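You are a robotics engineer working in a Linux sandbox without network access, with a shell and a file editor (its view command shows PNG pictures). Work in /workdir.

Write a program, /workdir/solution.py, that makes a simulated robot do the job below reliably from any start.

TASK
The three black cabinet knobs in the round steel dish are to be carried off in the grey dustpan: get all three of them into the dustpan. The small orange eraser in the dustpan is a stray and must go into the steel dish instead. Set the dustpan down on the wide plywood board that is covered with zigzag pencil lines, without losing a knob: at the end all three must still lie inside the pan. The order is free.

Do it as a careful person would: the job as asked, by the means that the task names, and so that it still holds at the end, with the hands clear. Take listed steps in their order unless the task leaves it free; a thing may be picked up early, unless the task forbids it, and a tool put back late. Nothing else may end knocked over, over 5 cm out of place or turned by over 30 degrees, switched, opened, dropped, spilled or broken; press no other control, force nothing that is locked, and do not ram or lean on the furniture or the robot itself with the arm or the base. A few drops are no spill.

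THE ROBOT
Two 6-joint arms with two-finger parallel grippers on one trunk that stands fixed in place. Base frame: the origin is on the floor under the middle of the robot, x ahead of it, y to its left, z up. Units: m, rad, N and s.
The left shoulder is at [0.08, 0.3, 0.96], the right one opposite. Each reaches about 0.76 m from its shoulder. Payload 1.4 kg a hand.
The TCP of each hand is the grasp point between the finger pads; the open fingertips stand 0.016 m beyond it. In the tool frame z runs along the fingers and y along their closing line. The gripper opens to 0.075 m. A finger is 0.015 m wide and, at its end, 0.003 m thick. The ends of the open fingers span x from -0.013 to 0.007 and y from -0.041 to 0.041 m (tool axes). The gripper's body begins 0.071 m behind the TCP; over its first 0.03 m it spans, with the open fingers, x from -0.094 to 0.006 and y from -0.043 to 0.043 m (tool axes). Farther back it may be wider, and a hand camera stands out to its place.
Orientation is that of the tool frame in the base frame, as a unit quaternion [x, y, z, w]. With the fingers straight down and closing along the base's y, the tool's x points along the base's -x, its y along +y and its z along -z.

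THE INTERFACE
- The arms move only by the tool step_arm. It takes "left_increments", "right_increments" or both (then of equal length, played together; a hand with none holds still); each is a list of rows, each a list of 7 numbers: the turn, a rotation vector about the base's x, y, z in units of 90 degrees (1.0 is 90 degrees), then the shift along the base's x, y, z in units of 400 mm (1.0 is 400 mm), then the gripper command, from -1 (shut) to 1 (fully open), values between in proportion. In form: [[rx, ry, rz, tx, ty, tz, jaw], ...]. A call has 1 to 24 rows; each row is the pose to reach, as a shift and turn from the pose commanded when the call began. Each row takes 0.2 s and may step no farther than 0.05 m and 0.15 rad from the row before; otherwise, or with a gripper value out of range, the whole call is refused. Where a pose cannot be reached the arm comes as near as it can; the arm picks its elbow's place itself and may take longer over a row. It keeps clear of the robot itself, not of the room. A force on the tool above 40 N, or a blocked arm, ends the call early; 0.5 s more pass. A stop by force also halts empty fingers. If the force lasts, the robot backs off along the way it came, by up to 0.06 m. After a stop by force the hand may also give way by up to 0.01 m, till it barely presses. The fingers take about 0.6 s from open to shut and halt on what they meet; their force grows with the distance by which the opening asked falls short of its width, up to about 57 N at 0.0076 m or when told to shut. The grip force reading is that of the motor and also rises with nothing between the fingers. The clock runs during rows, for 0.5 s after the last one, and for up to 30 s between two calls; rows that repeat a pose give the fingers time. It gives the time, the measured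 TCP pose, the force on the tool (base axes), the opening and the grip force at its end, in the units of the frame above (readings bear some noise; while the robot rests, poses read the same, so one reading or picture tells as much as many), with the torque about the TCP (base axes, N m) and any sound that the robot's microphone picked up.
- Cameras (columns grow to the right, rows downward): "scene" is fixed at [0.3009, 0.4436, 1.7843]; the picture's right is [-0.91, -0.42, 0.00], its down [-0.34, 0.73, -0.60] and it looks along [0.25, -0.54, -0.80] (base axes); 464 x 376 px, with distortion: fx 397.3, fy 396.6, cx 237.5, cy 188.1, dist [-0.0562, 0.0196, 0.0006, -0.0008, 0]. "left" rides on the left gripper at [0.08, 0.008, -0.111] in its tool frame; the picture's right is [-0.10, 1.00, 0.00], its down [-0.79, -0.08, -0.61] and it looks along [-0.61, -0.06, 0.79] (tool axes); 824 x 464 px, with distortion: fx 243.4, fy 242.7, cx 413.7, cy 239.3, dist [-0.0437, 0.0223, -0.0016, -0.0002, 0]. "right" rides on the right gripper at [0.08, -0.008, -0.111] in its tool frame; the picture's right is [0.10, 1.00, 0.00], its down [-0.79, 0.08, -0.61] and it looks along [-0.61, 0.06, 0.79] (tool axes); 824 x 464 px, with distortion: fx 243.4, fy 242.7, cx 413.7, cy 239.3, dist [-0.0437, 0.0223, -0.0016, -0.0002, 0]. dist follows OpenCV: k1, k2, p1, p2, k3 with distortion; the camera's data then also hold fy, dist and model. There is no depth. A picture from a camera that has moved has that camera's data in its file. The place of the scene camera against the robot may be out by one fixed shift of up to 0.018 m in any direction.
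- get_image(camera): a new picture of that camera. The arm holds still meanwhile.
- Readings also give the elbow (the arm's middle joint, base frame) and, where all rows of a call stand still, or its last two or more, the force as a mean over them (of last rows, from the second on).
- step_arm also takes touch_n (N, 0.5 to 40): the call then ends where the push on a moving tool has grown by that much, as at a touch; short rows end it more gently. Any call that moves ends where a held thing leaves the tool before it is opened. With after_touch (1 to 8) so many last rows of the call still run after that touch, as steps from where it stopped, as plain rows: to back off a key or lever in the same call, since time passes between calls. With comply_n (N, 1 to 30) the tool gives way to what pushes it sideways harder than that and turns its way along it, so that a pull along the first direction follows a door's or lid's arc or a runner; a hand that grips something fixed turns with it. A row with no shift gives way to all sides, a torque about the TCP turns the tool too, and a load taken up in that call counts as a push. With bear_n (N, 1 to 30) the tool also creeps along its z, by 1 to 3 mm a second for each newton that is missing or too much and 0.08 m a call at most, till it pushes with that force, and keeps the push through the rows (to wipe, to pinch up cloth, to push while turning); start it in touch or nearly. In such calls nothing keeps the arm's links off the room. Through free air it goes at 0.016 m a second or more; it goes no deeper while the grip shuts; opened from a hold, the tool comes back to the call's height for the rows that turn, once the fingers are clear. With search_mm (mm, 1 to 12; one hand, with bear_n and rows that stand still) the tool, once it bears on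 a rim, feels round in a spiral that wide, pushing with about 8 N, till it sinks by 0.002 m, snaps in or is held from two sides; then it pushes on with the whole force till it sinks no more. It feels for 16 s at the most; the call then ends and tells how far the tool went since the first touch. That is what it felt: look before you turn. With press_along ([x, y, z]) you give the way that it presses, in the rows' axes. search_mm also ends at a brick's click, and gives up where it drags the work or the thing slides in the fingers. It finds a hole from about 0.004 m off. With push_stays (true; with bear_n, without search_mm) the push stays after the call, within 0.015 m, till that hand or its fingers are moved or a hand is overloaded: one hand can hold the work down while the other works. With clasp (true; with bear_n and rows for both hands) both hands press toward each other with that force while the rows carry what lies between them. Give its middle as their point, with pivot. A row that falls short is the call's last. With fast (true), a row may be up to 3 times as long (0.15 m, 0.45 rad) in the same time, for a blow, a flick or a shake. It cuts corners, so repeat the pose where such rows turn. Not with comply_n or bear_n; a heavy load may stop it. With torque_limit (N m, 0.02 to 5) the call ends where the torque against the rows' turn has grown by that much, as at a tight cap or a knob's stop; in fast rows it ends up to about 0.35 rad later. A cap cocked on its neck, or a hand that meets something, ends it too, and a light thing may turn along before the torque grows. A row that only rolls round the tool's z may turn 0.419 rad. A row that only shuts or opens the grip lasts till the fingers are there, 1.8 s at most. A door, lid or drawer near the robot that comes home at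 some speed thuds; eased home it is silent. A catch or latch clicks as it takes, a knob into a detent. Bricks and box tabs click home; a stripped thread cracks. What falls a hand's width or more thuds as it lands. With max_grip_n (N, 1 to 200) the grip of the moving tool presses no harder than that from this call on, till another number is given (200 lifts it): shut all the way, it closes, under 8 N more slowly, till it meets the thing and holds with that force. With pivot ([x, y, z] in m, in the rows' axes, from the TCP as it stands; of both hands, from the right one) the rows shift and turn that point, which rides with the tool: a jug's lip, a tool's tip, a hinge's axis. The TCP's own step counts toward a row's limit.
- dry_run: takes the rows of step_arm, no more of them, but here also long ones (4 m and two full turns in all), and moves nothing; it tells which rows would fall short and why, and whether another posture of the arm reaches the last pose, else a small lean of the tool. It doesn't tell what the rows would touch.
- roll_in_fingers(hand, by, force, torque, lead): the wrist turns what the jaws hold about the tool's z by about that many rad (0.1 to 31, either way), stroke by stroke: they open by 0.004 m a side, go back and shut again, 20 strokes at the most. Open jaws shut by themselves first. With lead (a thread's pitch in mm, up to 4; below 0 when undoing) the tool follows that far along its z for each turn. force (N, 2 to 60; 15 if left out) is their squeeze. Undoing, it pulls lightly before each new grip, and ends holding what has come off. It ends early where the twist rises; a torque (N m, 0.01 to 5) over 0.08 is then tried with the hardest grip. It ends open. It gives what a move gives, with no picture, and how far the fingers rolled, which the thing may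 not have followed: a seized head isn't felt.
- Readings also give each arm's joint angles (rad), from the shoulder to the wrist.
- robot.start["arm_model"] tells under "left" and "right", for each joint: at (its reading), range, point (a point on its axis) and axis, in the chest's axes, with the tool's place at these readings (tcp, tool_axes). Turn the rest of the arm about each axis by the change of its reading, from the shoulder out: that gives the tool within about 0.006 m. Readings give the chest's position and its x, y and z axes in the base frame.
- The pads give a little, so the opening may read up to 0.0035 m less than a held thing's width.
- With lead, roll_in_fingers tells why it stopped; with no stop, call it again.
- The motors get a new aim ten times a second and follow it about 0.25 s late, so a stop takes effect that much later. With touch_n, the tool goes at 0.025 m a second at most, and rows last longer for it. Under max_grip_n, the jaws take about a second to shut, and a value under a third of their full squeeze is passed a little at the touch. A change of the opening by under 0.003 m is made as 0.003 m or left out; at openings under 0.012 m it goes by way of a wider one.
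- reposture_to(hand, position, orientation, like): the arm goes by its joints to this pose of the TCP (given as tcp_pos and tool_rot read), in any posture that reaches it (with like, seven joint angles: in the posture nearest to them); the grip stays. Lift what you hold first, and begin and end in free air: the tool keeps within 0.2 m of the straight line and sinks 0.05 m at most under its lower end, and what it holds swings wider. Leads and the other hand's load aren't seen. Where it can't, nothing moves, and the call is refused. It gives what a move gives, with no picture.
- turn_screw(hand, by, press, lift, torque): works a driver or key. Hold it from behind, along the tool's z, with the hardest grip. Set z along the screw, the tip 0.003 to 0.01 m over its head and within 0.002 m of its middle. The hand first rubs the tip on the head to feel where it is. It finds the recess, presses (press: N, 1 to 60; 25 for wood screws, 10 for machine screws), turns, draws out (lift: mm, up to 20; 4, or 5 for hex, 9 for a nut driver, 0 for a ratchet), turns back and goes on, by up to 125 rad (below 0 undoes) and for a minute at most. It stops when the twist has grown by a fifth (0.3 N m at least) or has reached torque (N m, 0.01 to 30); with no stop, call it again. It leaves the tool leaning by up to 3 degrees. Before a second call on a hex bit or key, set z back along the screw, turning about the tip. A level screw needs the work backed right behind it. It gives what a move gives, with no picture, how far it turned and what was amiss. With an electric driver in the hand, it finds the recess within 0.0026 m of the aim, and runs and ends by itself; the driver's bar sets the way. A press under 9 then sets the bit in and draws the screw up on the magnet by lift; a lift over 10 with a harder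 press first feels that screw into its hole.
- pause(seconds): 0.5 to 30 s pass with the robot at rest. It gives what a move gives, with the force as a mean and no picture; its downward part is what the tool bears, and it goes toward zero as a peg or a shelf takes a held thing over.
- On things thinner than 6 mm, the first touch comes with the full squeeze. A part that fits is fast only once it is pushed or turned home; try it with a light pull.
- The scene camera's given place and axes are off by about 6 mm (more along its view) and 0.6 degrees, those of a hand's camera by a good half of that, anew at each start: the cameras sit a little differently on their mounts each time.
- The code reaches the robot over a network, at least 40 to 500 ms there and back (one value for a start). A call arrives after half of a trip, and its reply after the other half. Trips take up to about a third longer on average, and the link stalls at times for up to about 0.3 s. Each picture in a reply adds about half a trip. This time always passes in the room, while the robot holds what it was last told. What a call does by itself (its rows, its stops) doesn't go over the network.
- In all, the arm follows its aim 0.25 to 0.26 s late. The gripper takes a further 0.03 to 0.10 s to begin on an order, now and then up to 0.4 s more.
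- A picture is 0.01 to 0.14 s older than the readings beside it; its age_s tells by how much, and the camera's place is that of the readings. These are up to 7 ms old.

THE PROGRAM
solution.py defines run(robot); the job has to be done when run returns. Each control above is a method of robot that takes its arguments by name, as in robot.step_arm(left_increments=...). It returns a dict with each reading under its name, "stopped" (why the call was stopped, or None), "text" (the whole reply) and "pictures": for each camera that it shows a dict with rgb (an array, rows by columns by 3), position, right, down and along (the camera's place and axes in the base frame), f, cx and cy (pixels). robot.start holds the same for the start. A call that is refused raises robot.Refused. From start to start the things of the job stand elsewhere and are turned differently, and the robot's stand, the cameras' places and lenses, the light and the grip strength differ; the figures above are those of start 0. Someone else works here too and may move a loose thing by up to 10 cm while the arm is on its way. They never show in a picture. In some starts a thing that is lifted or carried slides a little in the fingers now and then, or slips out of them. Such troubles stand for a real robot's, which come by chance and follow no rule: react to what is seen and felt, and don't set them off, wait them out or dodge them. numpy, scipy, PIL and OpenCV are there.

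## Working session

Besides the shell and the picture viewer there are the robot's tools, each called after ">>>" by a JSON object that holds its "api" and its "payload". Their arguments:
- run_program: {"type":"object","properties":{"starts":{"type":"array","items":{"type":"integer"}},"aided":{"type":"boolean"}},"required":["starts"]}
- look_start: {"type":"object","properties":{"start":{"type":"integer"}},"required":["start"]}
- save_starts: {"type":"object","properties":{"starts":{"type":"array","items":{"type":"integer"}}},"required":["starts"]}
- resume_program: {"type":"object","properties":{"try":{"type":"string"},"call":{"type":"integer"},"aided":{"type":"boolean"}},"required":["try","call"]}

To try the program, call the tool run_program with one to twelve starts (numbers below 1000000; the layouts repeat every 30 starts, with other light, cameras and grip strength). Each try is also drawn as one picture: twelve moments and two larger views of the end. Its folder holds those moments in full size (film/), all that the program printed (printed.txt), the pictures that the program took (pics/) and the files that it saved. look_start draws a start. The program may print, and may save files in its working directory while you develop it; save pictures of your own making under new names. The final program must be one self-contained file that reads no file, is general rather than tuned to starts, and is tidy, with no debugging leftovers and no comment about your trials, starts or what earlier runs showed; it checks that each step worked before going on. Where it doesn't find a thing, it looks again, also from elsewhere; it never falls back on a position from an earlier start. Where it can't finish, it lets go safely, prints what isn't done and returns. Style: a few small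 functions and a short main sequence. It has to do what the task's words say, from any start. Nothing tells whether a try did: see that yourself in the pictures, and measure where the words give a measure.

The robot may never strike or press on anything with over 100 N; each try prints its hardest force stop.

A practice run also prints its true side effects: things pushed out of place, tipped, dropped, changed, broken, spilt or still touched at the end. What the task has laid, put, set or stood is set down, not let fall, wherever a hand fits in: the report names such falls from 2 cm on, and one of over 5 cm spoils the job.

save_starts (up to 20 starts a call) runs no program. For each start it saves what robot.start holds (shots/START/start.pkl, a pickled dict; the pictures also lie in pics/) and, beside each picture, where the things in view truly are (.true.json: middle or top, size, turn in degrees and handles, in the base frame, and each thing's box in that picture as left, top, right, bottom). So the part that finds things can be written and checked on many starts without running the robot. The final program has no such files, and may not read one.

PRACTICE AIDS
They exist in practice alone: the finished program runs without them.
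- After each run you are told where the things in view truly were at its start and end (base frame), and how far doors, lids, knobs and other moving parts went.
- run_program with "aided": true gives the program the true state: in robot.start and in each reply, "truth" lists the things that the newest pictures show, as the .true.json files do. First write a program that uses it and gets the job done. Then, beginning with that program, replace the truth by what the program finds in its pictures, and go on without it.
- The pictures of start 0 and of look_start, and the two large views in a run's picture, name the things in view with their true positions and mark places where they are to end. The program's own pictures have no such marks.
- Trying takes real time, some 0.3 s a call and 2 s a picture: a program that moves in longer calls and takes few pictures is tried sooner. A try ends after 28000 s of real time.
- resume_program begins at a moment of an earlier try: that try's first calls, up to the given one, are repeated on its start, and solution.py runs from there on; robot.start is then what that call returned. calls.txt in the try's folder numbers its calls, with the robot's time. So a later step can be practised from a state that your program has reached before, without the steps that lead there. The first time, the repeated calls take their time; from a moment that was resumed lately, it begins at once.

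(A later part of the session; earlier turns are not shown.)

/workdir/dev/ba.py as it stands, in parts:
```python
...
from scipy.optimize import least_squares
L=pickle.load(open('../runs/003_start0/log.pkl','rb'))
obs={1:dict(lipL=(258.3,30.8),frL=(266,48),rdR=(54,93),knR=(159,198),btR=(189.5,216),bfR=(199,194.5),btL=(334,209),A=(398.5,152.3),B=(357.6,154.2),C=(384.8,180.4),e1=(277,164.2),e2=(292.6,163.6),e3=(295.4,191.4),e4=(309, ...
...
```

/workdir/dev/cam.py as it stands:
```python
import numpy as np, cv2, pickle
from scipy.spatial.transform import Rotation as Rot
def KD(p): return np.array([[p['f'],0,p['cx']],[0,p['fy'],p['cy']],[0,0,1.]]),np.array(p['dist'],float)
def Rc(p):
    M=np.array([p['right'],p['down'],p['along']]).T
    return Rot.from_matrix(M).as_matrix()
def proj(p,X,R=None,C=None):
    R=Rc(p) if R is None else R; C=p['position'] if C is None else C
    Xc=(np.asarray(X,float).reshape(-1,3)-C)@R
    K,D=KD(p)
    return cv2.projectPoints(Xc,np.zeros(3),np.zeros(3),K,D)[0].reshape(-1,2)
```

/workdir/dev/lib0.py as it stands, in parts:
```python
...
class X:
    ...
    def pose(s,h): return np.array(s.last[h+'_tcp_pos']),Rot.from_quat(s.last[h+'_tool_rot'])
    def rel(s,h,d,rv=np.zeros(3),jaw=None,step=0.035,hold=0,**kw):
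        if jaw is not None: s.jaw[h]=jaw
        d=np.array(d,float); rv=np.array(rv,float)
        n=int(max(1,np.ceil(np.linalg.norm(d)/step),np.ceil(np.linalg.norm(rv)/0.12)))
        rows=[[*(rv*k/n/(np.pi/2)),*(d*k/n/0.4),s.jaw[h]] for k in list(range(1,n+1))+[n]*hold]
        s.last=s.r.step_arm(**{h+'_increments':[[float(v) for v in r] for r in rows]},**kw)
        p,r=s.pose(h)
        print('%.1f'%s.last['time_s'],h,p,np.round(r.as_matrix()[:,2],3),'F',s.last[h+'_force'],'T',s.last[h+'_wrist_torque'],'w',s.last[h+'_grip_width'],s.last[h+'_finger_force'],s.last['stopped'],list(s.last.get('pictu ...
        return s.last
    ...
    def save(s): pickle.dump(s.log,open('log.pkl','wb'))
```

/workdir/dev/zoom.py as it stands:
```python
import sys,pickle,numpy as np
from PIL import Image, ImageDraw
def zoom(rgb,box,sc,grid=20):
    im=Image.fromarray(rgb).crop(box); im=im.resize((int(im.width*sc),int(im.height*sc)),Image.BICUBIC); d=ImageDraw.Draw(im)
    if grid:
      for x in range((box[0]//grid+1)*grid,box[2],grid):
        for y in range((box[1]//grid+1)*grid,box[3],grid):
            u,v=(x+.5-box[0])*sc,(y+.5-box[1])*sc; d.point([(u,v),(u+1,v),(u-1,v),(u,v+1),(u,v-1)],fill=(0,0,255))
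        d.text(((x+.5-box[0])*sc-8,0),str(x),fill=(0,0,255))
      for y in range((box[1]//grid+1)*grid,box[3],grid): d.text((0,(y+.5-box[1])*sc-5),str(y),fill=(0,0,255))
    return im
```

```bash
cd /workdir
cd dev; cat > vis.py <<'EOF'
import cv2
import numpy as np
from scipy.spatial.transform import Rotation as Rot

class View:
    def __init__(self, pic, blind=None):
        self.pic = pic
        self.axes = Rot.from_matrix(np.array([pic['right'], pic['down'], pic['along']]).T)
        self.place = np.array(pic['position'], float)
        self.log = np.log(cv2.GaussianBlur(pic['rgb'].astype(np.float32), (0, 0), 0.7) + 15)
        self.usable = np.zeros(pic['rgb'].shape[:2], np.uint8)
        self.usable[3:-3, 3:-3] = 1

    def project(self, points, error=np.zeros(6)):
        p = self.pic
        c = (points - self.place - error[3:]) @ (Rot.from_rotvec(error[:3]) * self.axes).as_matrix()
        depth = np.maximum(c[..., 2], 1e-3)
        x, y = c[..., 0] / depth, c[..., 1] / depth
        k1, k2, p1, p2, k3 = p['dist']
        r = x * x + y * y
        gain = 1 + r * (k1 + r * (k2 + r * k3))
        u = x * gain + 2 * p1 * x * y + p2 * (r + 2 * x * x)
        v = y * gain + 2 * p2 * x * y + p1 * (r + 2 * y * y)
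        uv = np.stack([p['f'] * u + p['cx'], p['fy'] * v + p['cy']], -1)
        return np.where((r < 5)[..., None], uv, -50.0)

def sample(image, uv):
    flat = uv.reshape(-1, uv.shape[-2], 2).astype(np.float32)
    out = cv2.remap(image, flat, None, cv2.INTER_LINEAR)
    return out.reshape(uv.shape[:-1] + image.shape[2:])

def wire(segments, gap=0.008):
    rows = []
    for a, b, face in segments:
        a, b = np.array(a, float), np.array(b, float)
        n = max(2, int(np.linalg.norm(b - a) / gap))
        rows += [[a + (b - a) * (k + 0.5) / n, (b - a) / np.linalg.norm(b - a), face] for k in range(n)]
    return np.array(rows, float)

def posed(model, pose, z=0.9):
    out = model @ Rot.from_rotvec([0, 0, pose[2]]).as_matrix().T
    out[:, 0] += [pose[0], pose[1], z]
    return out

def edges(view, world, error, reach):
    uv = view.project(world[:, 0], error)
    along = view.project(world[:, 0] + 1e-3 * world[:, 1], error) - uv
    normal = along[:, ::-1] * [1, -1] / (np.linalg.norm(along, axis=1, keepdims=True) + 1e-9)
    steps = np.arange(-reach - 1, reach + 1.1, 0.5)
    line = uv[:, None] + steps[:, None] * normal[:, None]
    seen = (sample(view.usable, line).min(1) > 0) & (((view.place - world[:, 0]) * world[:, 2]).sum(1) >= 0)
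    t = normal[:, None, ::-1] * [1, -1]
    profile = sum(sample(view.log, line + k * t) for k in (-1.5, 0, 1.5)) / 3
    d = profile[:, 4:] - profile[:, :-4]
    strength = np.hypot(d.mean(2), 2.5 * (d[..., 0] - d[..., 2]))
    steps = steps[2:-2]
    best = (np.sqrt(strength) * (1 - 0.4 * (steps / reach) ** 2)).argmax(1)
    best_s = strength[np.arange(len(uv)), best]
    return uv + steps[best, None] * normal, normal, seen * best_s / (best_s + 0.08), seen
EOF
cat > refine.py <<'EOF'
from vis import *
import pickle
from scipy.optimize import least_squares
from PIL import Image, ImageDraw
L=pickle.load(open('../runs/003_start0/log.pkl','rb'))
U=(0,0,1)
def pan(m):
    xr,zr,xk,h,xb,xf,w,wi,xs,zs=m
    S=[((xr,-wi,zr),(xr,wi,zr),U),((-.1335,-.121,.001),(-.1335,.121,.001),U),((xb,-w,h),(xb,w,h),U),((xf,-wi,.003),(xf,wi,.003),(-1,0,0))]
    for s in (1,-1):
        S+=[((xs,s*w,zs),(xk,s*w,h),U),((xk,s*w,h),(xb,s*w,h),U),((xr,s*wi,.003),(xf,s*wi,.003),(0,-s,-.15)),((xf,s*wi,.003),(xf,s*wi,h),(-.05,-s,0))]
    rows=[]
    for (a,b,f),n in zip(S,[28,28,28,28]+[20,6,20,5]*2):
        a,b=np.array(a),np.array(b)
        rows+=[[a+(b-a)*(k+.5)/n,(b-a)/np.linalg.norm(b-a),f] for k in range(n)]
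    return np.array(rows,float)
m=np.array([-.081,.005,.03,.047,.0815,.078,.121,.118,-.1215,.005])
ids=[1,4,6,8,10,12,14,16,2,18,21,24,27,30]
V=[View(L[i]['pictures'][L[i]['cam']]) for i in ids]
for v in V: v.usable[205:,200:620]=0
E=[np.r_[np.radians([-.5,.7,2.3]),0,0,.002] if L[i]['cam']=='left' else np.r_[np.radians([0.3,-3.3,1]),-.003,.005,.003] for i in ids]
P=(.56,.03,0)
for it,reach in enumerate([14,12,10,8,6,5,4,3,3,2,2,2]):
    T=[edges(v,posed(pan(m),P),e,reach) for v,e in zip(V,E)]
    def res(mm,k,e):
        t,n,w,_=T[k]; return ((V[k].project(posed(pan(mm),P)[:,0],e)-t)*n).sum(1)*w
    if it<6:
        for k in range(len(V)):
            E[k]=least_squares(lambda e:np.r_[res(m,k,e),e[3:]/.005],E[k],loss='cauchy',f_scale=reach/4).x
    else:
        def f(x):
            W=posed(pan(x[:10]),P)[:,0]
            return np.concatenate([((V[k].project(W,x[10+6*k:16+6*k])-T[k][0])*T[k][1]).sum(1)*T[k][2] for k in range(len(V))]+[[(x[6]-.121)*1e4]])
        s=least_squares(f,np.r_[m,np.concatenate(E)],loss='cauchy',f_scale=.7,max_nfev=15); m=s.x[:10]; E=list(s.x[10:].reshape(-1,6))
print('xr,zr,xk,h,xb,xf,w,wi,xs,zs',m.round(4))
ims=[]
for i,v,e in zip(ids,V,E):
    tl=np.array([[-0.10,1,0],[-.79,-.08,-.61],[-.61,-.06,.79]]) if L[i]['cam']=='left' else np.array([[0.10,1,0],[-.79,.08,-.61],[-.61,.06,.79]])
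    print(i,L[i]['cam'],v.place.round(3),np.degrees(e[:3]).round(2),'tool',(np.degrees(v.axes.inv().apply(e[:3]))@tl).round(2),(e[3:]*1000).round(1))
    im=Image.fromarray(v.pic['rgb']).resize((1648,928),Image.BICUBIC); d=ImageDraw.Draw(im)
    W=posed(pan(m),P); seen=edges(v,W,e,2)[3]
    for u in v.project(W[:,0],e)[seen]: u=(u+.5)*2; d.ellipse([*(u-1),*(u+1)],fill=(0,255,0))
    ims.append(im.crop((0,0,1648,480)))
im=Image.new('RGB',(1648,480*3))
for k,j in enumerate([3,9,11]): im.paste(ims[j],(0,480*k))
im.save('z.png')
EOF
python3 refine.py
```

```text
xr,zr,xk,h,xb,xf,w,wi,xs,zs [-0.094   0.0158  0.0297  0.0473  0.0831  0.08    0.121   0.1189 -0.0843
  0.0119]
1 left [0.33  0.286 1.167] [-0.82 -0.14  2.34] tool [-0.27 -0.15 -2.47] [-2.9 -0.1 -0.5]
4 left [0.332 0.186 1.142] [  2.11 -14.02   4.14] tool [ -7.86 -12.54  -1.  ] [-53.7 -15.9 -40.5]
6 left [0.38  0.246 1.086] [-0.51 -0.43  2.52] tool [-0.63 -0.45 -2.48] [-3.2  0.6 -1.3]
8 left [0.416 0.246 1.043] [-0.6  -0.38  2.3 ] tool [-0.63 -0.37 -2.29] [-4.4  0.7  0. ]
10 left [0.426 0.149 1.07 ] [-0.32 -0.75  2.47] tool [-1.16 -0.81 -2.19] [-5.6  0.6 -6.4]
12 left [0.452 0.13  1.038] [-0.63  0.13  2.14] tool [-0.82  0.02 -2.08] [-1.  -0.9 -3.9]
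14 left [0.394 0.151 1.112] [-0.99  0.59  2.27] tool [-0.44  0.04 -2.5 ] [-2.4 -0.2  0.1]
16 left [0.33  0.288 1.168] [-0.85 -0.17  2.14] tool [-0.14 -0.17 -2.3 ] [-3.  -0.7 -1.2]
2 right [ 0.332 -0.288  1.166] [-0.4  -4.34  0.58] tool [ 0.09 -4.36 -0.69] [-5.8  5.5 -2.6]
18 right [ 0.33  -0.158  1.142] [ 0.41 -3.46  0.81] tool [ 0.54 -3.33 -1.23] [-4.4 12.4  0.4]
21 right [ 0.413 -0.088  1.054] [ 0.84 -3.6   1.04] tool [-1.27 -3.62 -0.38] [-4.6  7.8 -2.7]
24 right [ 0.446 -0.084  1.019] [ 0.73 -3.64  0.92] tool [-1.18 -3.65 -0.19] [-5.1  7.6  0.4]
27 right [ 0.38  -0.146  1.087] [ 0.12 -4.37  0.71] tool [-2.35 -3.47 -1.47] [-5.1  3.4 -3.1]
30 right [ 0.328 -0.289  1.169] [-0.41 -4.32  0.8 ] tool [ 0.01 -4.34 -0.9 ] [-5.9  7.  -2.1]
```

View /workdir/dev/z.png

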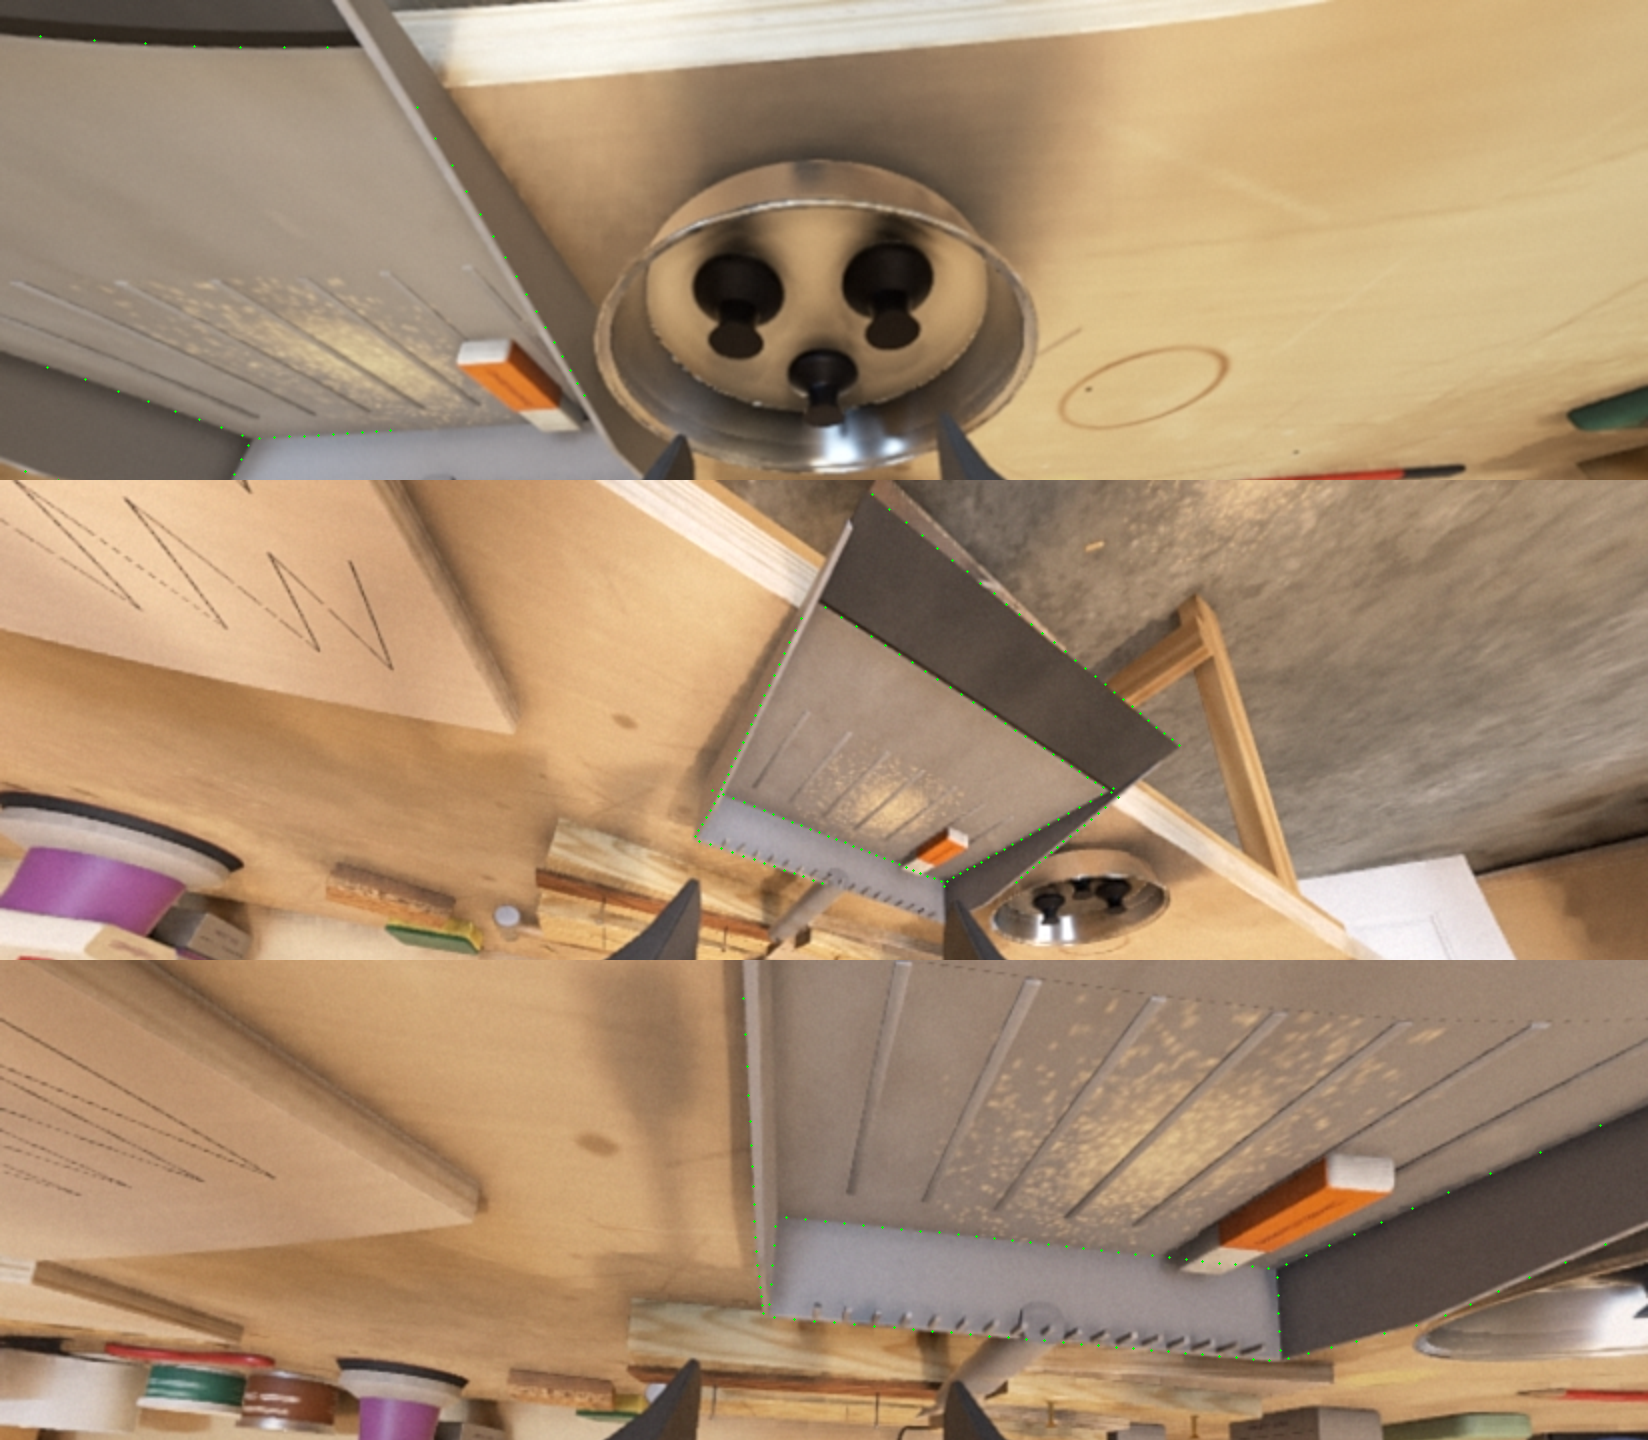

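```bash
cd /workdir/dev; cat > t3.py <<'EOF'
from vis import *
import pickle
from PIL import Image, ImageDraw
im=Image.new('RGB',(1800,1200))
for n in range(40):
    s=pickle.load(open(f'../shots/{n}/start.pkl','rb'))
    for j,h in enumerate(('left','right')):
        p=s['pictures'][h]; v=View(p); R=Rot.from_quat(s[h+'_tool_rot']); P=np.array(s[h+'_tcp_pos'])
        if n<8 or n in (30,31): print(n,h,R.inv().apply(v.place-P).round(4),R.inv().apply(p['along']).round(3),p['f'],p['cx'],p['cy'],p['dist'],p['rgb'].shape, s['pictures']['scene']['rgb'].shape)
        if n<9:
            box=(310,180,510,246)
            a=Image.fromarray(p['rgb']).crop(box).resize((900,297),Image.BICUBIC); d=ImageDraw.Draw(a)
            pts=np.array([[x,sg*y,.016] for x in(-.013,.007) for y in (.0375,.041) for sg in (1,-1)]+[[0,0,0]])
            for u in v.project(P+R.apply(pts)): u=(u+.5-box[:2])*4.5; d.ellipse([*(u-2),*(u+2)],fill=(0,255,0))
            if n<4: im.paste(a,(900*j,300*n))
im.save('z.png')
EOF
python3 t3.py
```

```text
0 left [ 0.0804  0.0064 -0.1101] [-0.609 -0.059  0.791] 243.4 413.7 239.3 [-0.0437  0.0223 -0.0016 -0.0002  0.    ] (464, 824, 3) (376, 464, 3)
0 right [ 0.0806 -0.0086 -0.1114] [-0.609  0.059  0.791] 243.4 413.7 239.3 [-0.0437  0.0223 -0.0016 -0.0002  0.    ] (464, 824, 3) (376, 464, 3)
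1 left [ 0.0818  0.0084 -0.1102] [-0.607 -0.061  0.793] 243.4 413.7 239.3 [-0.0437  0.0223 -0.0016 -0.0002  0.    ] (464, 824, 3) (376, 464, 3)
1 right [ 0.0813 -0.0074 -0.1112] [-0.608  0.06   0.792] 243.4 413.7 239.3 [-0.0437  0.0223 -0.0016 -0.0002  0.    ] (464, 824, 3) (376, 464, 3)
2 left [ 0.0813  0.0091 -0.1101] [-0.609 -0.059  0.791] 243.4 413.7 239.3 [-0.0437  0.0223 -0.0016 -0.0002  0.    ] (464, 824, 3) (376, 464, 3)
2 right [ 0.0801 -0.0068 -0.1115] [-0.608  0.06   0.791] 243.4 413.7 239.3 [-0.0437  0.0223 -0.0016 -0.0002  0.    ] (464, 824, 3) (376, 464, 3)
3 left [ 0.079   0.0081 -0.1102] [-0.609 -0.058  0.791] 243.4 413.7 239.3 [-0.0437  0.0223 -0.0016 -0.0002  0.    ] (464, 824, 3) (376, 464, 3)
3 right [ 0.0792 -0.0083 -0.1112] [-0.609  0.063  0.791] 243.4 413.7 239.3 [-0.0437  0.0223 -0.0016 -0.0002  0.    ] (464, 824, 3) (376, 464, 3)
4 left [ 0.0818  0.0086 -0.1102] [-0.608 -0.06   0.791] 243.4 413.7 239.3 [-0.0437  0.0223 -0.0016 -0.0002  0.    ] (464, 824, 3) (376, 464, 3)
4 right [ 0.0809 -0.0073 -0.1111] [-0.609  0.061  0.791] 243.4 413.7 239.3 [-0.0437  0.0223 -0.0016 -0.0002  0.    ] (464, 824, 3) (376, 464, 3)
5 left [ 0.0814  0.0065 -0.11  ] [-0.608 -0.061  0.792] 243.4 413.7 239.3 [-0.0437  0.0223 -0.0016 -0.0002  0.    ] (464, 824, 3) (376, 464, 3)
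5 right [ 0.0812 -0.0085 -0.1117] [-0.608  0.058  0.792] 243.4 413.7 239.3 [-0.0437  0.0223 -0.0016 -0.0002  0.    ] (464, 824, 3) (376, 464, 3)
6 left [ 0.0801  0.0062 -0.1102] [-0.608 -0.061  0.792] 243.4 413.7 239.3 [-0.0437  0.0223 -0.0016 -0.0002  0.    ] (464, 824, 3) (376, 464, 3)
6 right [ 0.0809 -0.0091 -0.1112] [-0.609  0.061  0.791] 243.4 413.7 239.3 [-0.0437  0.0223 -0.0016 -0.0002  0.    ] (464, 824, 3) (376, 464, 3)
7 left [ 0.0815  0.0082 -0.1103] [-0.609 -0.058  0.791] 243.4 413.7 239.3 [-0.0437  0.0223 -0.0016 -0.0002  0.    ] (464, 824, 3) (376, 464, 3)
7 right [ 0.0807 -0.0073 -0.1111] [-0.609  0.062  0.791] 243.4 413.7 239.3 [-0.0437  0.0223 -0.0016 -0.0002  0.    ] (464, 824, 3) (376, 464, 3)
30 left [ 0.0804  0.0063 -0.1101] [-0.608 -0.057  0.792] 243.4 413.7 239.3 [-0.0437  0.0223 -0.0016 -0.0002  0.    ] (464, 824, 3) (376, 464, 3)
30 right [ 0.0808 -0.0086 -0.1115] [-0.607  0.061  0.792] 243.4 413.7 239.3 [-0.0437  0.0223 -0.0016 -0.0002  0.    ] (464, 824, 3) (376, 464, 3)
31 left [ 0.0795  0.0067 -0.1103] [-0.61  -0.061  0.79 ] 243.4 413.7 239.3 [-0.0437  0.0223 -0.0016 -0.0002  0.    ] (464, 824, 3) (376, 464, 3)
31 right [ 0.0806 -0.0088 -0.1114] [-0.61   0.059  0.79 ] 243.4 413.7 239.3 [-0.0437  0.0223 -0.0016 -0.0002  0.    ] (464, 824, 3) (376, 464, 3)
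```

View /workdir/dev/z.png

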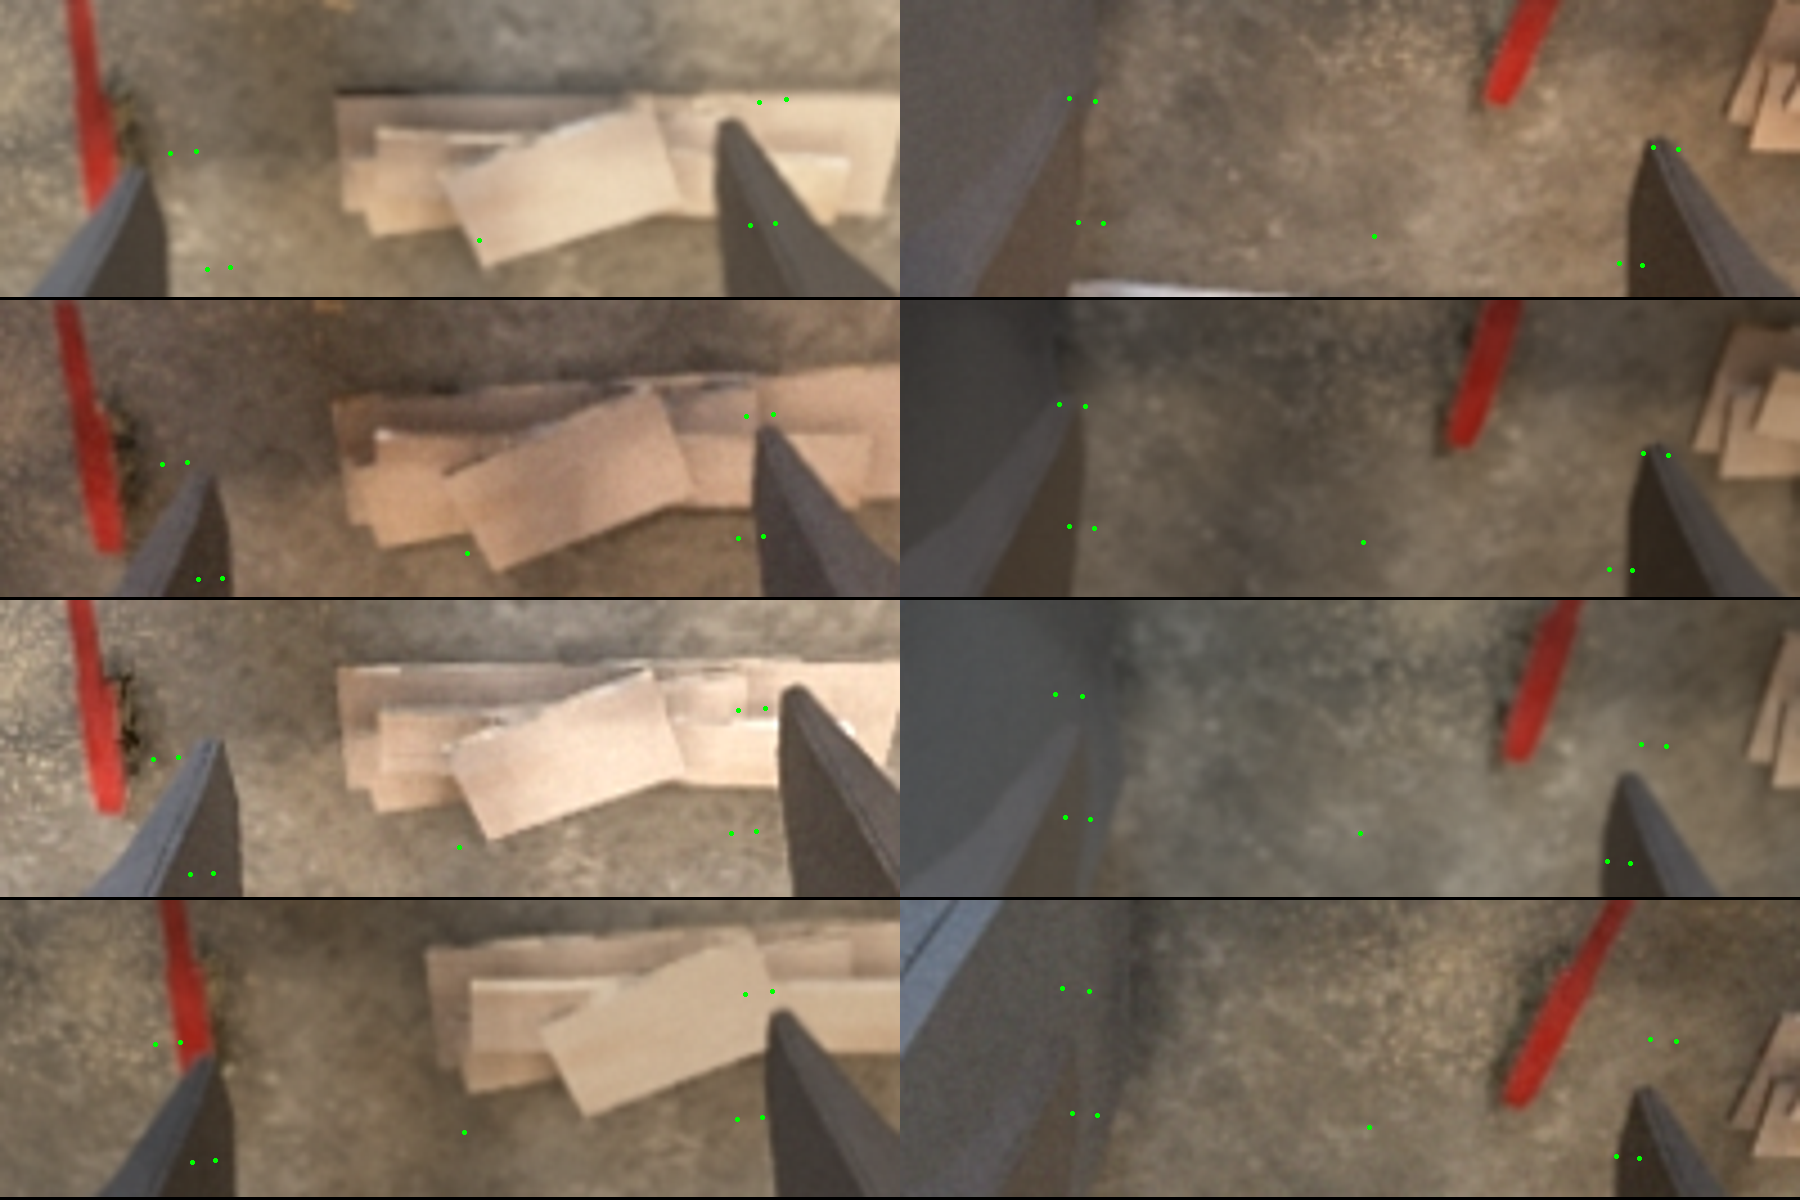

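```bash
cd /workdir/dev; cat > t4.py <<'EOF'
from vis import *
from cam import KD
import pickle
from scipy.optimize import least_squares
L=pickle.load(open('../runs/003_start0/log.pkl','rb'))
NOM={'left':(np.array([.0807,.008,-.1102]),[[-.0989,.995,0.0],[-.79,-.08,-.61],[-.608,-.06,.792]]),'right':(np.array([.0807,-.008,-.1112]),[[.0989,.995,0],[-.79,.08,-.61],[-.608,.06,.792]])}
def toolview(p,h):
    c,a=NOM[h]; q=dict(p); q.update(position=c,right=a[0],down=a[1],along=a[2]); return View(q)
def rays(v,uv):
    K,D=KD(v.pic); n=cv2.undistortPoints(np.array(uv,float)[:,None],K,D)[:,0]
    return v.axes.apply(np.c_[n,np.ones(len(n))])
if __name__=='__main__':
  for h,ids in (('left',[1,4,6,8,10,12,14]),('right',[2,18,21,24,27,30])):
    g=np.max([L[i]['pictures'][h]['rgb'][...,0] for i in ids],0).astype(float)
    m=g<125; n,lab=cv2.connectedComponents(m.astype(np.uint8)); m=lab==lab[400,410]
    v=toolview(L[ids[0]]['pictures'][h],h)
    ap=[]
    for a,b in ((0,410),(410,824)):
        ys,xs=np.nonzero(m[:,a:b]); y0=ys.min(); ap.append((xs[ys<=y0+1].mean()+a,y0))
    tips=np.array([[.005,-.0385,.015],[.005,.0385,.015]])
    d=least_squares(lambda d:(v.project(tips,np.r_[0,0,0,d])-ap).ravel(),np.zeros(3)); print(h,ap,d.x.round(4),d.fun.round(1))
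    C=v.place+d.x
    for (a,b),sg,(ax,ay) in zip(((0,410),(410,824)),(-1,1),ap):
        for dy in (2,6,12,20,30,40,50,60,75,90):
            xs=np.nonzero(m[ay+dy,a:b])[0]+a
            out,inn=(xs.min()-.5,xs.max()+.5) if sg<0 else (xs.max()+.5,xs.min()-.5)
            r=rays(v,[(out,ay+dy),(inn,ay+dy)])
            print(sg,dy,(C+r[0]*(.005-C[0])/r[0,0]).round(4),(C+r[1]*(sg*.0375-C[1])/r[1,1]).round(4))
EOF
python3 t4.py
```

```text
left [(np.float64(339.5), np.int64(218)), (np.float64(471.77777777777777), np.int64(207))] [-0.0033  0.0045  0.0046] [ 0.   0.2 -0.  -0.2]
-1 2 [ 0.005  -0.0399  0.0133] [ 0.003  -0.0375  0.016 ]
-1 6 [ 0.005  -0.0412  0.0093] [-0.0006 -0.0375  0.017 ]
-1 12 [ 0.005  -0.0419  0.0035] [-0.0051 -0.0375  0.017 ]
-1 20 [ 0.005  -0.0432 -0.0037] [-0.0084 -0.0375  0.0131]
-1 30 [ 0.005  -0.0454 -0.0117] [-0.0123 -0.0375  0.0082]
-1 40 [ 0.005 -0.048 -0.019] [-0.0162 -0.0375  0.0034]
-1 50 [ 0.005  -0.0509 -0.0256] [-0.02   -0.0375 -0.0013]
-1 60 [ 0.005  -0.0535 -0.0317] [-0.0237 -0.0375 -0.006 ]
-1 75 [ 0.005  -0.0569 -0.04  ] [-0.0279 -0.0375 -0.0139]
-1 90 [ 0.005  -0.0603 -0.0473] [-0.0331 -0.0375 -0.0205]
1 2 [0.005  0.0401 0.0123] [0.003  0.0375 0.0161]
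1 6 [0.005  0.0408 0.0079] [0.0006 0.0375 0.0156]
1 12 [0.005  0.0416 0.0017] [-0.0049  0.0375  0.0177]
1 20 [ 0.005   0.0434 -0.0059] [-0.0081  0.0375  0.0137]
1 30 [ 0.005   0.0455 -0.0145] [-0.0124  0.0375  0.0095]
1 40 [ 0.005   0.0487 -0.0223] [-0.0167  0.0375  0.0053]
1 50 [ 0.005   0.0519 -0.0294] [-0.0209  0.0375  0.0011]
1 60 [ 0.005   0.0545 -0.0358] [-0.0228  0.0375 -0.0054]
1 75 [ 0.005   0.0579 -0.0442] [-0.0276  0.0375 -0.0125]
1 90 [ 0.005   0.0599 -0.0515] [-0.0323  0.0375 -0.0194]
right [(np.float64(346.0), np.int64(200)), (np.float64(478.27272727272725), np.int64(211))] [-0.0057  0.0014  0.0028] [ 0.  -0.3 -0.   0.3]
-1 2 [ 0.005  -0.0398  0.0121] [ 0.0029 -0.0375  0.0163]
-1 6 [ 0.005  -0.0409  0.0074] [-0.0008 -0.0375  0.018 ]
-1 12 [ 0.005  -0.0419  0.001 ] [-0.0043 -0.0375  0.017 ]
-1 20 [ 0.005  -0.0433 -0.0069] [-0.0092 -0.0375  0.0156]
-1 30 [ 0.005  -0.0459 -0.0159] [-0.0137 -0.0375  0.0114]
-1 40 [ 0.005  -0.0495 -0.0241] [-0.0164 -0.0375  0.005 ]
-1 50 [ 0.005  -0.0523 -0.0313] [-0.0208 -0.0375  0.001 ]
-1 60 [ 0.005  -0.0552 -0.0378] [-0.025  -0.0375 -0.0031]
-1 75 [ 0.005  -0.0583 -0.0464] [-0.0285 -0.0375 -0.0119]
-1 90 [ 0.005  -0.0595 -0.0537] [-0.0336 -0.0375 -0.0186]
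1 2 [0.005  0.0401 0.0133] [0.0032 0.0375 0.0159]
1 6 [0.005  0.0409 0.0091] [-0.0006  0.0375  0.0173]
1 12 [0.005  0.0417 0.0031] [-0.0041  0.0375  0.016 ]
1 20 [ 0.005   0.0432 -0.0043] [-0.0085  0.0375  0.0136]
1 30 [ 0.005   0.0456 -0.0126] [-0.0124  0.0375  0.0085]
1 40 [ 0.005   0.0489 -0.02  ] [-0.0162  0.0375  0.0035]
1 50 [ 0.005   0.0518 -0.0268] [-0.0199  0.0375 -0.0014]
1 60 [ 0.005   0.0546 -0.033 ] [-0.0235  0.0375 -0.0062]
1 75 [ 0.005   0.0581 -0.0414] [-0.0274  0.0375 -0.0145]
1 90 [ 0.005   0.0616 -0.0489] [-0.0325  0.0375 -0.0212]
```

```bash
cd /workdir/dev; cat >> vis.py <<'EOF'

from scipy.optimize import least_squares
UP = (0, 0, 1)
def pan_segments():
    S = [((-.094,-.119,.0158),(-.094,.119,.0158),UP),((-.1335,-.121,.001),(-.1335,.121,.001),UP),((.083,-.121,.0473),(.083,.121,.0473),UP),((.080,-.119,.003),(.080,.119,.003),(-1,0,0))]
    for s in (1,-1):
        S += [((-.0843,s*.121,.0119),(.03,s*.121,.0473),UP),((.03,s*.121,.0473),(.083,s*.121,.0473),UP),((0,s*.119,.003),(.08,s*.119,.003),(0,-s,-.15)),((.08,s*.119,.003),(.08,s*.119,.047),(-.05,-s,0))]
    return S
PAN = wire(pan_segments())
def finger_segments(half=0.0375):
    S=[]
    for s in (1,-1):
        o=[(.005,s*(half+.003),.011),(.005,s*(half+.006),-.006),(.005,s*(half+.0205),-.043)]
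        i=[(.003,s*half,.0163),(-.006,s*half,.0168),(-.028,s*half,-.013)]
        S+=[(o[0],o[1],(0,0,0)),(o[1],o[2],(0,0,0)),(i[0],i[1],(0,0,0)),(i[1],i[2],(0,0,0))]
    return S
FINGERS = wire(finger_segments(), 0.003)

def fit(view, world_of, start, sigma, reaches):
    """x = camera error (6) + pose"""
    x = np.array(start, float); sigma = np.array(sigma, float); free = sigma > 0
    for reach in reaches:
        target, normal, weight, seen = edges(view, world_of(x[6:]), x[:6], reach)
        def misses(step):
            y = np.array(start, float); y[free] += step * sigma[free]
            d = ((view.project(world_of(y[6:])[:, 0], y[:6]) - target) * normal).sum(1)
            s = max(1.0, reach / 3)
            return np.r_[weight * d / np.sqrt(d * d + s * s) * 1.0, step * 0.5]
        step = least_squares(misses, (x - start)[free] / sigma[free], max_nfev=10).x
        x = np.array(start, float); x[free] += step * sigma[free]
    d = ((view.project(world_of(x[6:])[:, 0], x[:6]) - target) * normal).sum(1)
    return x, (weight * (abs(d) < 1.5)).sum() / max(1, seen.sum()), seen.sum()
EOF
cat > lib1.py <<'EOF'
import pickle
def tool(yaw,tilt,roll=0):
    return (Rot.from_euler('z',yaw,degrees=True)*Rot.from_euler('y',180-tilt,degrees=True)*Rot.from_euler('z',roll,degrees=True))
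TIP=np.array([0,0,.012])
LOG=[]
def save(): pickle.dump(LOG,open('log.pkl','wb'))
class Arm:
    def __init__(s,robot,h):
        s.r=robot; s.h=h; s.last=robot.start; s.jaw=1; s.err=np.zeros(6)
        v=View(robot.start['pictures'][h]); P,R=s.read()
        s.cam=R.inv().apply(v.place-P); s.camR=R.inv()*v.axes; s.cam_true=s.cam.copy(); s.cmd=np.zeros(3); s.P0=P
        s.truth={}
    def read(s): return np.array(s.last[s.h+'_tcp_pos']),Rot.from_quat(s.last[s.h+'_tool_rot'])
    def pose(s):
        P,R=s.read(); T=Rot.from_rotvec(s.err[:3])*R
        return P+R.apply(s.cam)+s.err[3:]+T.apply(TIP-s.cam_true),T
    def rel(s,d,rv=np.zeros(3),width=None,step=0.035,hold=0,**kw):
        if width is not None: s.jaw=width/0.0375-1
        d=np.array(d,float); rv=np.array(rv,float)
        n=int(max(1,np.ceil(np.linalg.norm(d)/step),np.ceil(np.linalg.norm(rv)/0.12)))
        rows=[[*(rv*k/n/(np.pi/2)),*(d*k/n/0.4),s.jaw] for k in list(range(1,n+1))+[n]*hold]
        s.last=s.r.step_arm(**{s.h+'_increments':[[float(v) for v in r] for r in rows]},**kw); s.cmd+=d
        p,r=s.pose(); h=s.h; o=s.last
        print('%.1f'%o['time_s'],h[0],p.round(4),np.round(r.as_euler('zyx',degrees=True),1),'lag',((s.P0+s.cmd-s.read()[0])*1000).round(1),'F',o[h+'_force'],'T',o[h+'_wrist_torque'],'w',o[h+'_grip_width'],o[h+'_finger_force'],'q4 %.2f'%o[h+'_joint angles'][3],o['stopped'] or '',[l for l in o['text'].split('\n') if ':' not in l or 'sound' in l or 'hear' in l])
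        LOG.append(dict(kind='move',hand=h,d=d,rv=rv,reply={k:v for k,v in o.items() if k!='pictures'}))
        return o
    def go(s,P,R=None,**kw):
        p,r=s.pose(); R=r if R is None else R
        print('   ->',np.round(P,4))
        return s.rel((np.array(P)-R.apply(TIP))-(p-r.apply(TIP)),(R*r.inv()).as_rotvec(),**kw)
    def snap(s,tag='',cam=None):
        cam=cam or s.h
        o=s.r.get_image(camera=cam); p=o['pictures'][cam]
        LOG.append(dict(kind='pic',cam=cam,tag=tag,pic=p,truth=o.get('truth'),err=s.err.copy(),cam_true=s.cam_true.copy(),reply={k:v for k,v in s.last.items() if k!='pictures'}))
        s.truth=o.get('truth'); v=View(p)
        if cam!='scene':
            F=posed(wire(finger_segments(s.last[s.h+'_grip_width']/2),0.003),(0,0,0),0)[:,0]
            tv=s.toolview(p)
            for side in (F[F[:,1]>0],F[F[:,1]<0]):
                m=np.zeros_like(v.usable); cv2.fillConvexPoly(m,cv2.convexHull(tv.project(side).astype(np.int32)),1)
                v.usable[cv2.dilate(m,np.ones((7,7)))>0]=0
            v.usable[280:]=0
        return v
    def toolview(s,p):
        v=View(p); v.place=s.cam_true; v.axes=s.camR; return v
    def calib_fingers(s,v):
        x,q,n=fit(s.toolview(v.pic),lambda _:FINGERS,np.zeros(6),[0,0,0,.004,.004,.004],[14,10,6,3,2])
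        s.cam_true=s.cam_true+x[3:]; print('fingers',s.h,(x[3:]*1000).round(1),q,n)
    def calib(s,v,pan,first=False):
        sig=np.r_[np.radians([3,3,3]),.005,.005,.005] if first else np.r_[np.radians([1,1,1]),.003,.003,.003]
        x,q,n=fit(v,lambda _:posed(PAN,pan),s.err,sig,[30,25,20,14,10,6,4,2] if first else [10,6,4,2])
        s.err=x; print('calib',s.h,np.degrees(x[:3]).round(2),(x[3:]*1000).round(1),'%.2f'%q,n)
def things(tr,name): return [t for t in tr if t['name']==name and 'centre' in t]
def pan_pose(tr):
    t=things(tr,'dustpan')[0]; a=np.radians(t['yaw']+180); a=(a+np.pi)%(2*np.pi)-np.pi
    return np.array([t['centre'][0]-.038*np.cos(a),t['centre'][1]-.038*np.sin(a),a])
def show(tr):
    print('   TRUTH',[(t['name'][:7],t['centre'],t['yaw'],t['tilt']) for t in tr if t['name'] in('dustpan','cabinet knob','eraser','steel parts dish','penciled shelf panel') and 'centre' in t])
def lean(h,P,yaw=None):
    d=np.array(P[:2])-[.06,.3 if h=='left' else -.3]; own=np.degrees(np.arctan2(d[1],d[0]))
    yaw=own if yaw is None else yaw
    return tool(yaw,max(22,(np.linalg.norm(d)-.44)/.0045+4+.08*abs(yaw-own)))
EOF
cat > main1.py <<'EOF'
def run(robot):
    Lf,Rt=Arm(robot,'left'),Arm(robot,'right')
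    for a,sg in ((Lf,1),(Rt,-1)):
        p,r=a.pose(); a.go([min(p[0],0.38),p[1],0.985])
        a.go([0.45,sg*0.22,1.09],tool(-sg*8,24))
    Lf.snap('over','scene'); tr=Lf.truth; pan=pan_pose(tr)
    for a in (Lf,Rt):
        v=a.snap('over'); a.calib_fingers(v); a.calib(v,pan,True)
    knobs=sorted([t['centre'] for t in things(tr,'cabinet knob')])
    for k,spot,hz in zip(knobs,[(.04,-.03),(.04,.015),(0,-.005)],(.017,.009,.013)):
        P=np.array([k[0],k[1],.914+hz]); R=lean('left',P)
        Lf.go(P+[-.02,0,.06],R,width=.044); Lf.calib(Lf.snap('knobhover'),pan)
        Lf.go(P+[-.005,0,.02],R,step=.02); Lf.go(P+[0,0,.006],R,step=.01); Lf.go(P,R,step=.005)
        Lf.snap('knobat'); Lf.rel([0,0,0],width=0,max_grip_n=25); show(Lf.snap('knobshut') and Lf.truth)
        Lf.go(P+[-.005,0,.05],R,step=.02); show(Lf.snap('knobup') and Lf.truth)
        Q=np.array([pan[0]+spot[0],pan[1]+spot[1],.904+hz]); R2=lean('left',Q)
        Lf.go(Q+[-.015,0,.06],R2); Lf.calib(Lf.snap('panhover'),pan)
        Lf.go(Q+[0,0,.02],R2,step=.02); Lf.go(Q+[0,0,.006],R2,step=.01); Lf.go(Q,R2,step=.005)
        show(Lf.snap('knobdown') and Lf.truth)
        Lf.rel([0,0,0],width=.04); Lf.go(Q+[-.02,0,.06],R2); show(Lf.snap('placed') and Lf.truth)
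    e=things(tr,'eraser')[0]['centre']; P=np.array([e[0]-.003,e[1],.913]); R=lean('left',P,0)
    Lf.go(P+[-.02,0,.06],R,width=.038); Lf.calib(Lf.snap('eraserhover'),pan)
    Lf.go(P+[-.005,0,.02],R,step=.02); Lf.go(P+[0,0,.006],R,step=.01); Lf.go(P,R,step=.005)
    Lf.snap('eraserat'); Lf.rel([0,0,0],width=0,max_grip_n=20); Lf.go(P+[-.015,0,.055],R,step=.02); show(Lf.snap('eraserup') and Lf.truth)
    d=things(tr,'steel parts dish')[0]['centre']; Q=np.array([d[0],d[1],.925]); R2=lean('left',P,0)
    Lf.go(Q+[0,0,.045],R2); Lf.snap('dishhover'); Lf.go(Q+[0,0,.01],R2,step=.015); Lf.go(Q,R2,step=.005)
    Lf.rel([0,0,0],width=.04); Lf.go(Q+[-.02,0,.06],R2); show(Lf.snap('eraserplaced') and Lf.truth)
    Lf.go([0.45,0.22,1.09],tool(-8,24),width=.075); Lf.snap('over2')
    P=np.array([pan[0]+.03,pan[1]-.12,.918]); R=lean('right',P,0)
    Rt.go(P+[-.03,0,.07],R,width=.036); Rt.calib(Rt.snap('wallhover'),pan)
    Rt.go(P+[-.005,0,.02],R,step=.02); Rt.go(P+[0,0,.006],R,step=.01); Rt.go(P,R,step=.005)
    Rt.snap('wallat'); Rt.snap('wallat','scene'); Rt.rel([0,0,0],width=0); show(Rt.snap('wallshut') and Rt.truth)
    Rt.go(P+[0,0,.02],R,step=.005); show(Rt.snap('wallup') and Rt.truth)
    Rt.go(P+[-.01,0,.05],R,step=.008); show(Rt.snap('wallup') and Rt.truth); Rt.snap('wallup','scene'); show(Rt.truth); Lf.snap('wallup')
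    b=things(Rt.truth,'penciled shelf panel')[0]['centre']; Q=np.array([b[0]+.02,b[1]-.12,.936])
    Rt.go(Q+[0,0,.035],R,step=.02); Rt.snap('boardhover'); Lf.snap('boardhover'); Rt.snap('boardhover','scene'); show(Rt.truth)
    for dz in (.02,.01,.005,0,-.004): Rt.go(Q+[0,0,dz],R,step=.005); show(Rt.snap('boarddown') and Rt.truth)
    Rt.rel([0,0,0],width=.036); Rt.go(Q+[-.03,0,.07],R); Rt.go([0.45,-0.28,1.1],tool(0,24),width=.075); show(Rt.snap('end') and Rt.truth); Rt.snap('end','scene')
    save()
EOF
cat vis.py lib1.py main1.py > ../solution.py
```

```text
(no output)
```

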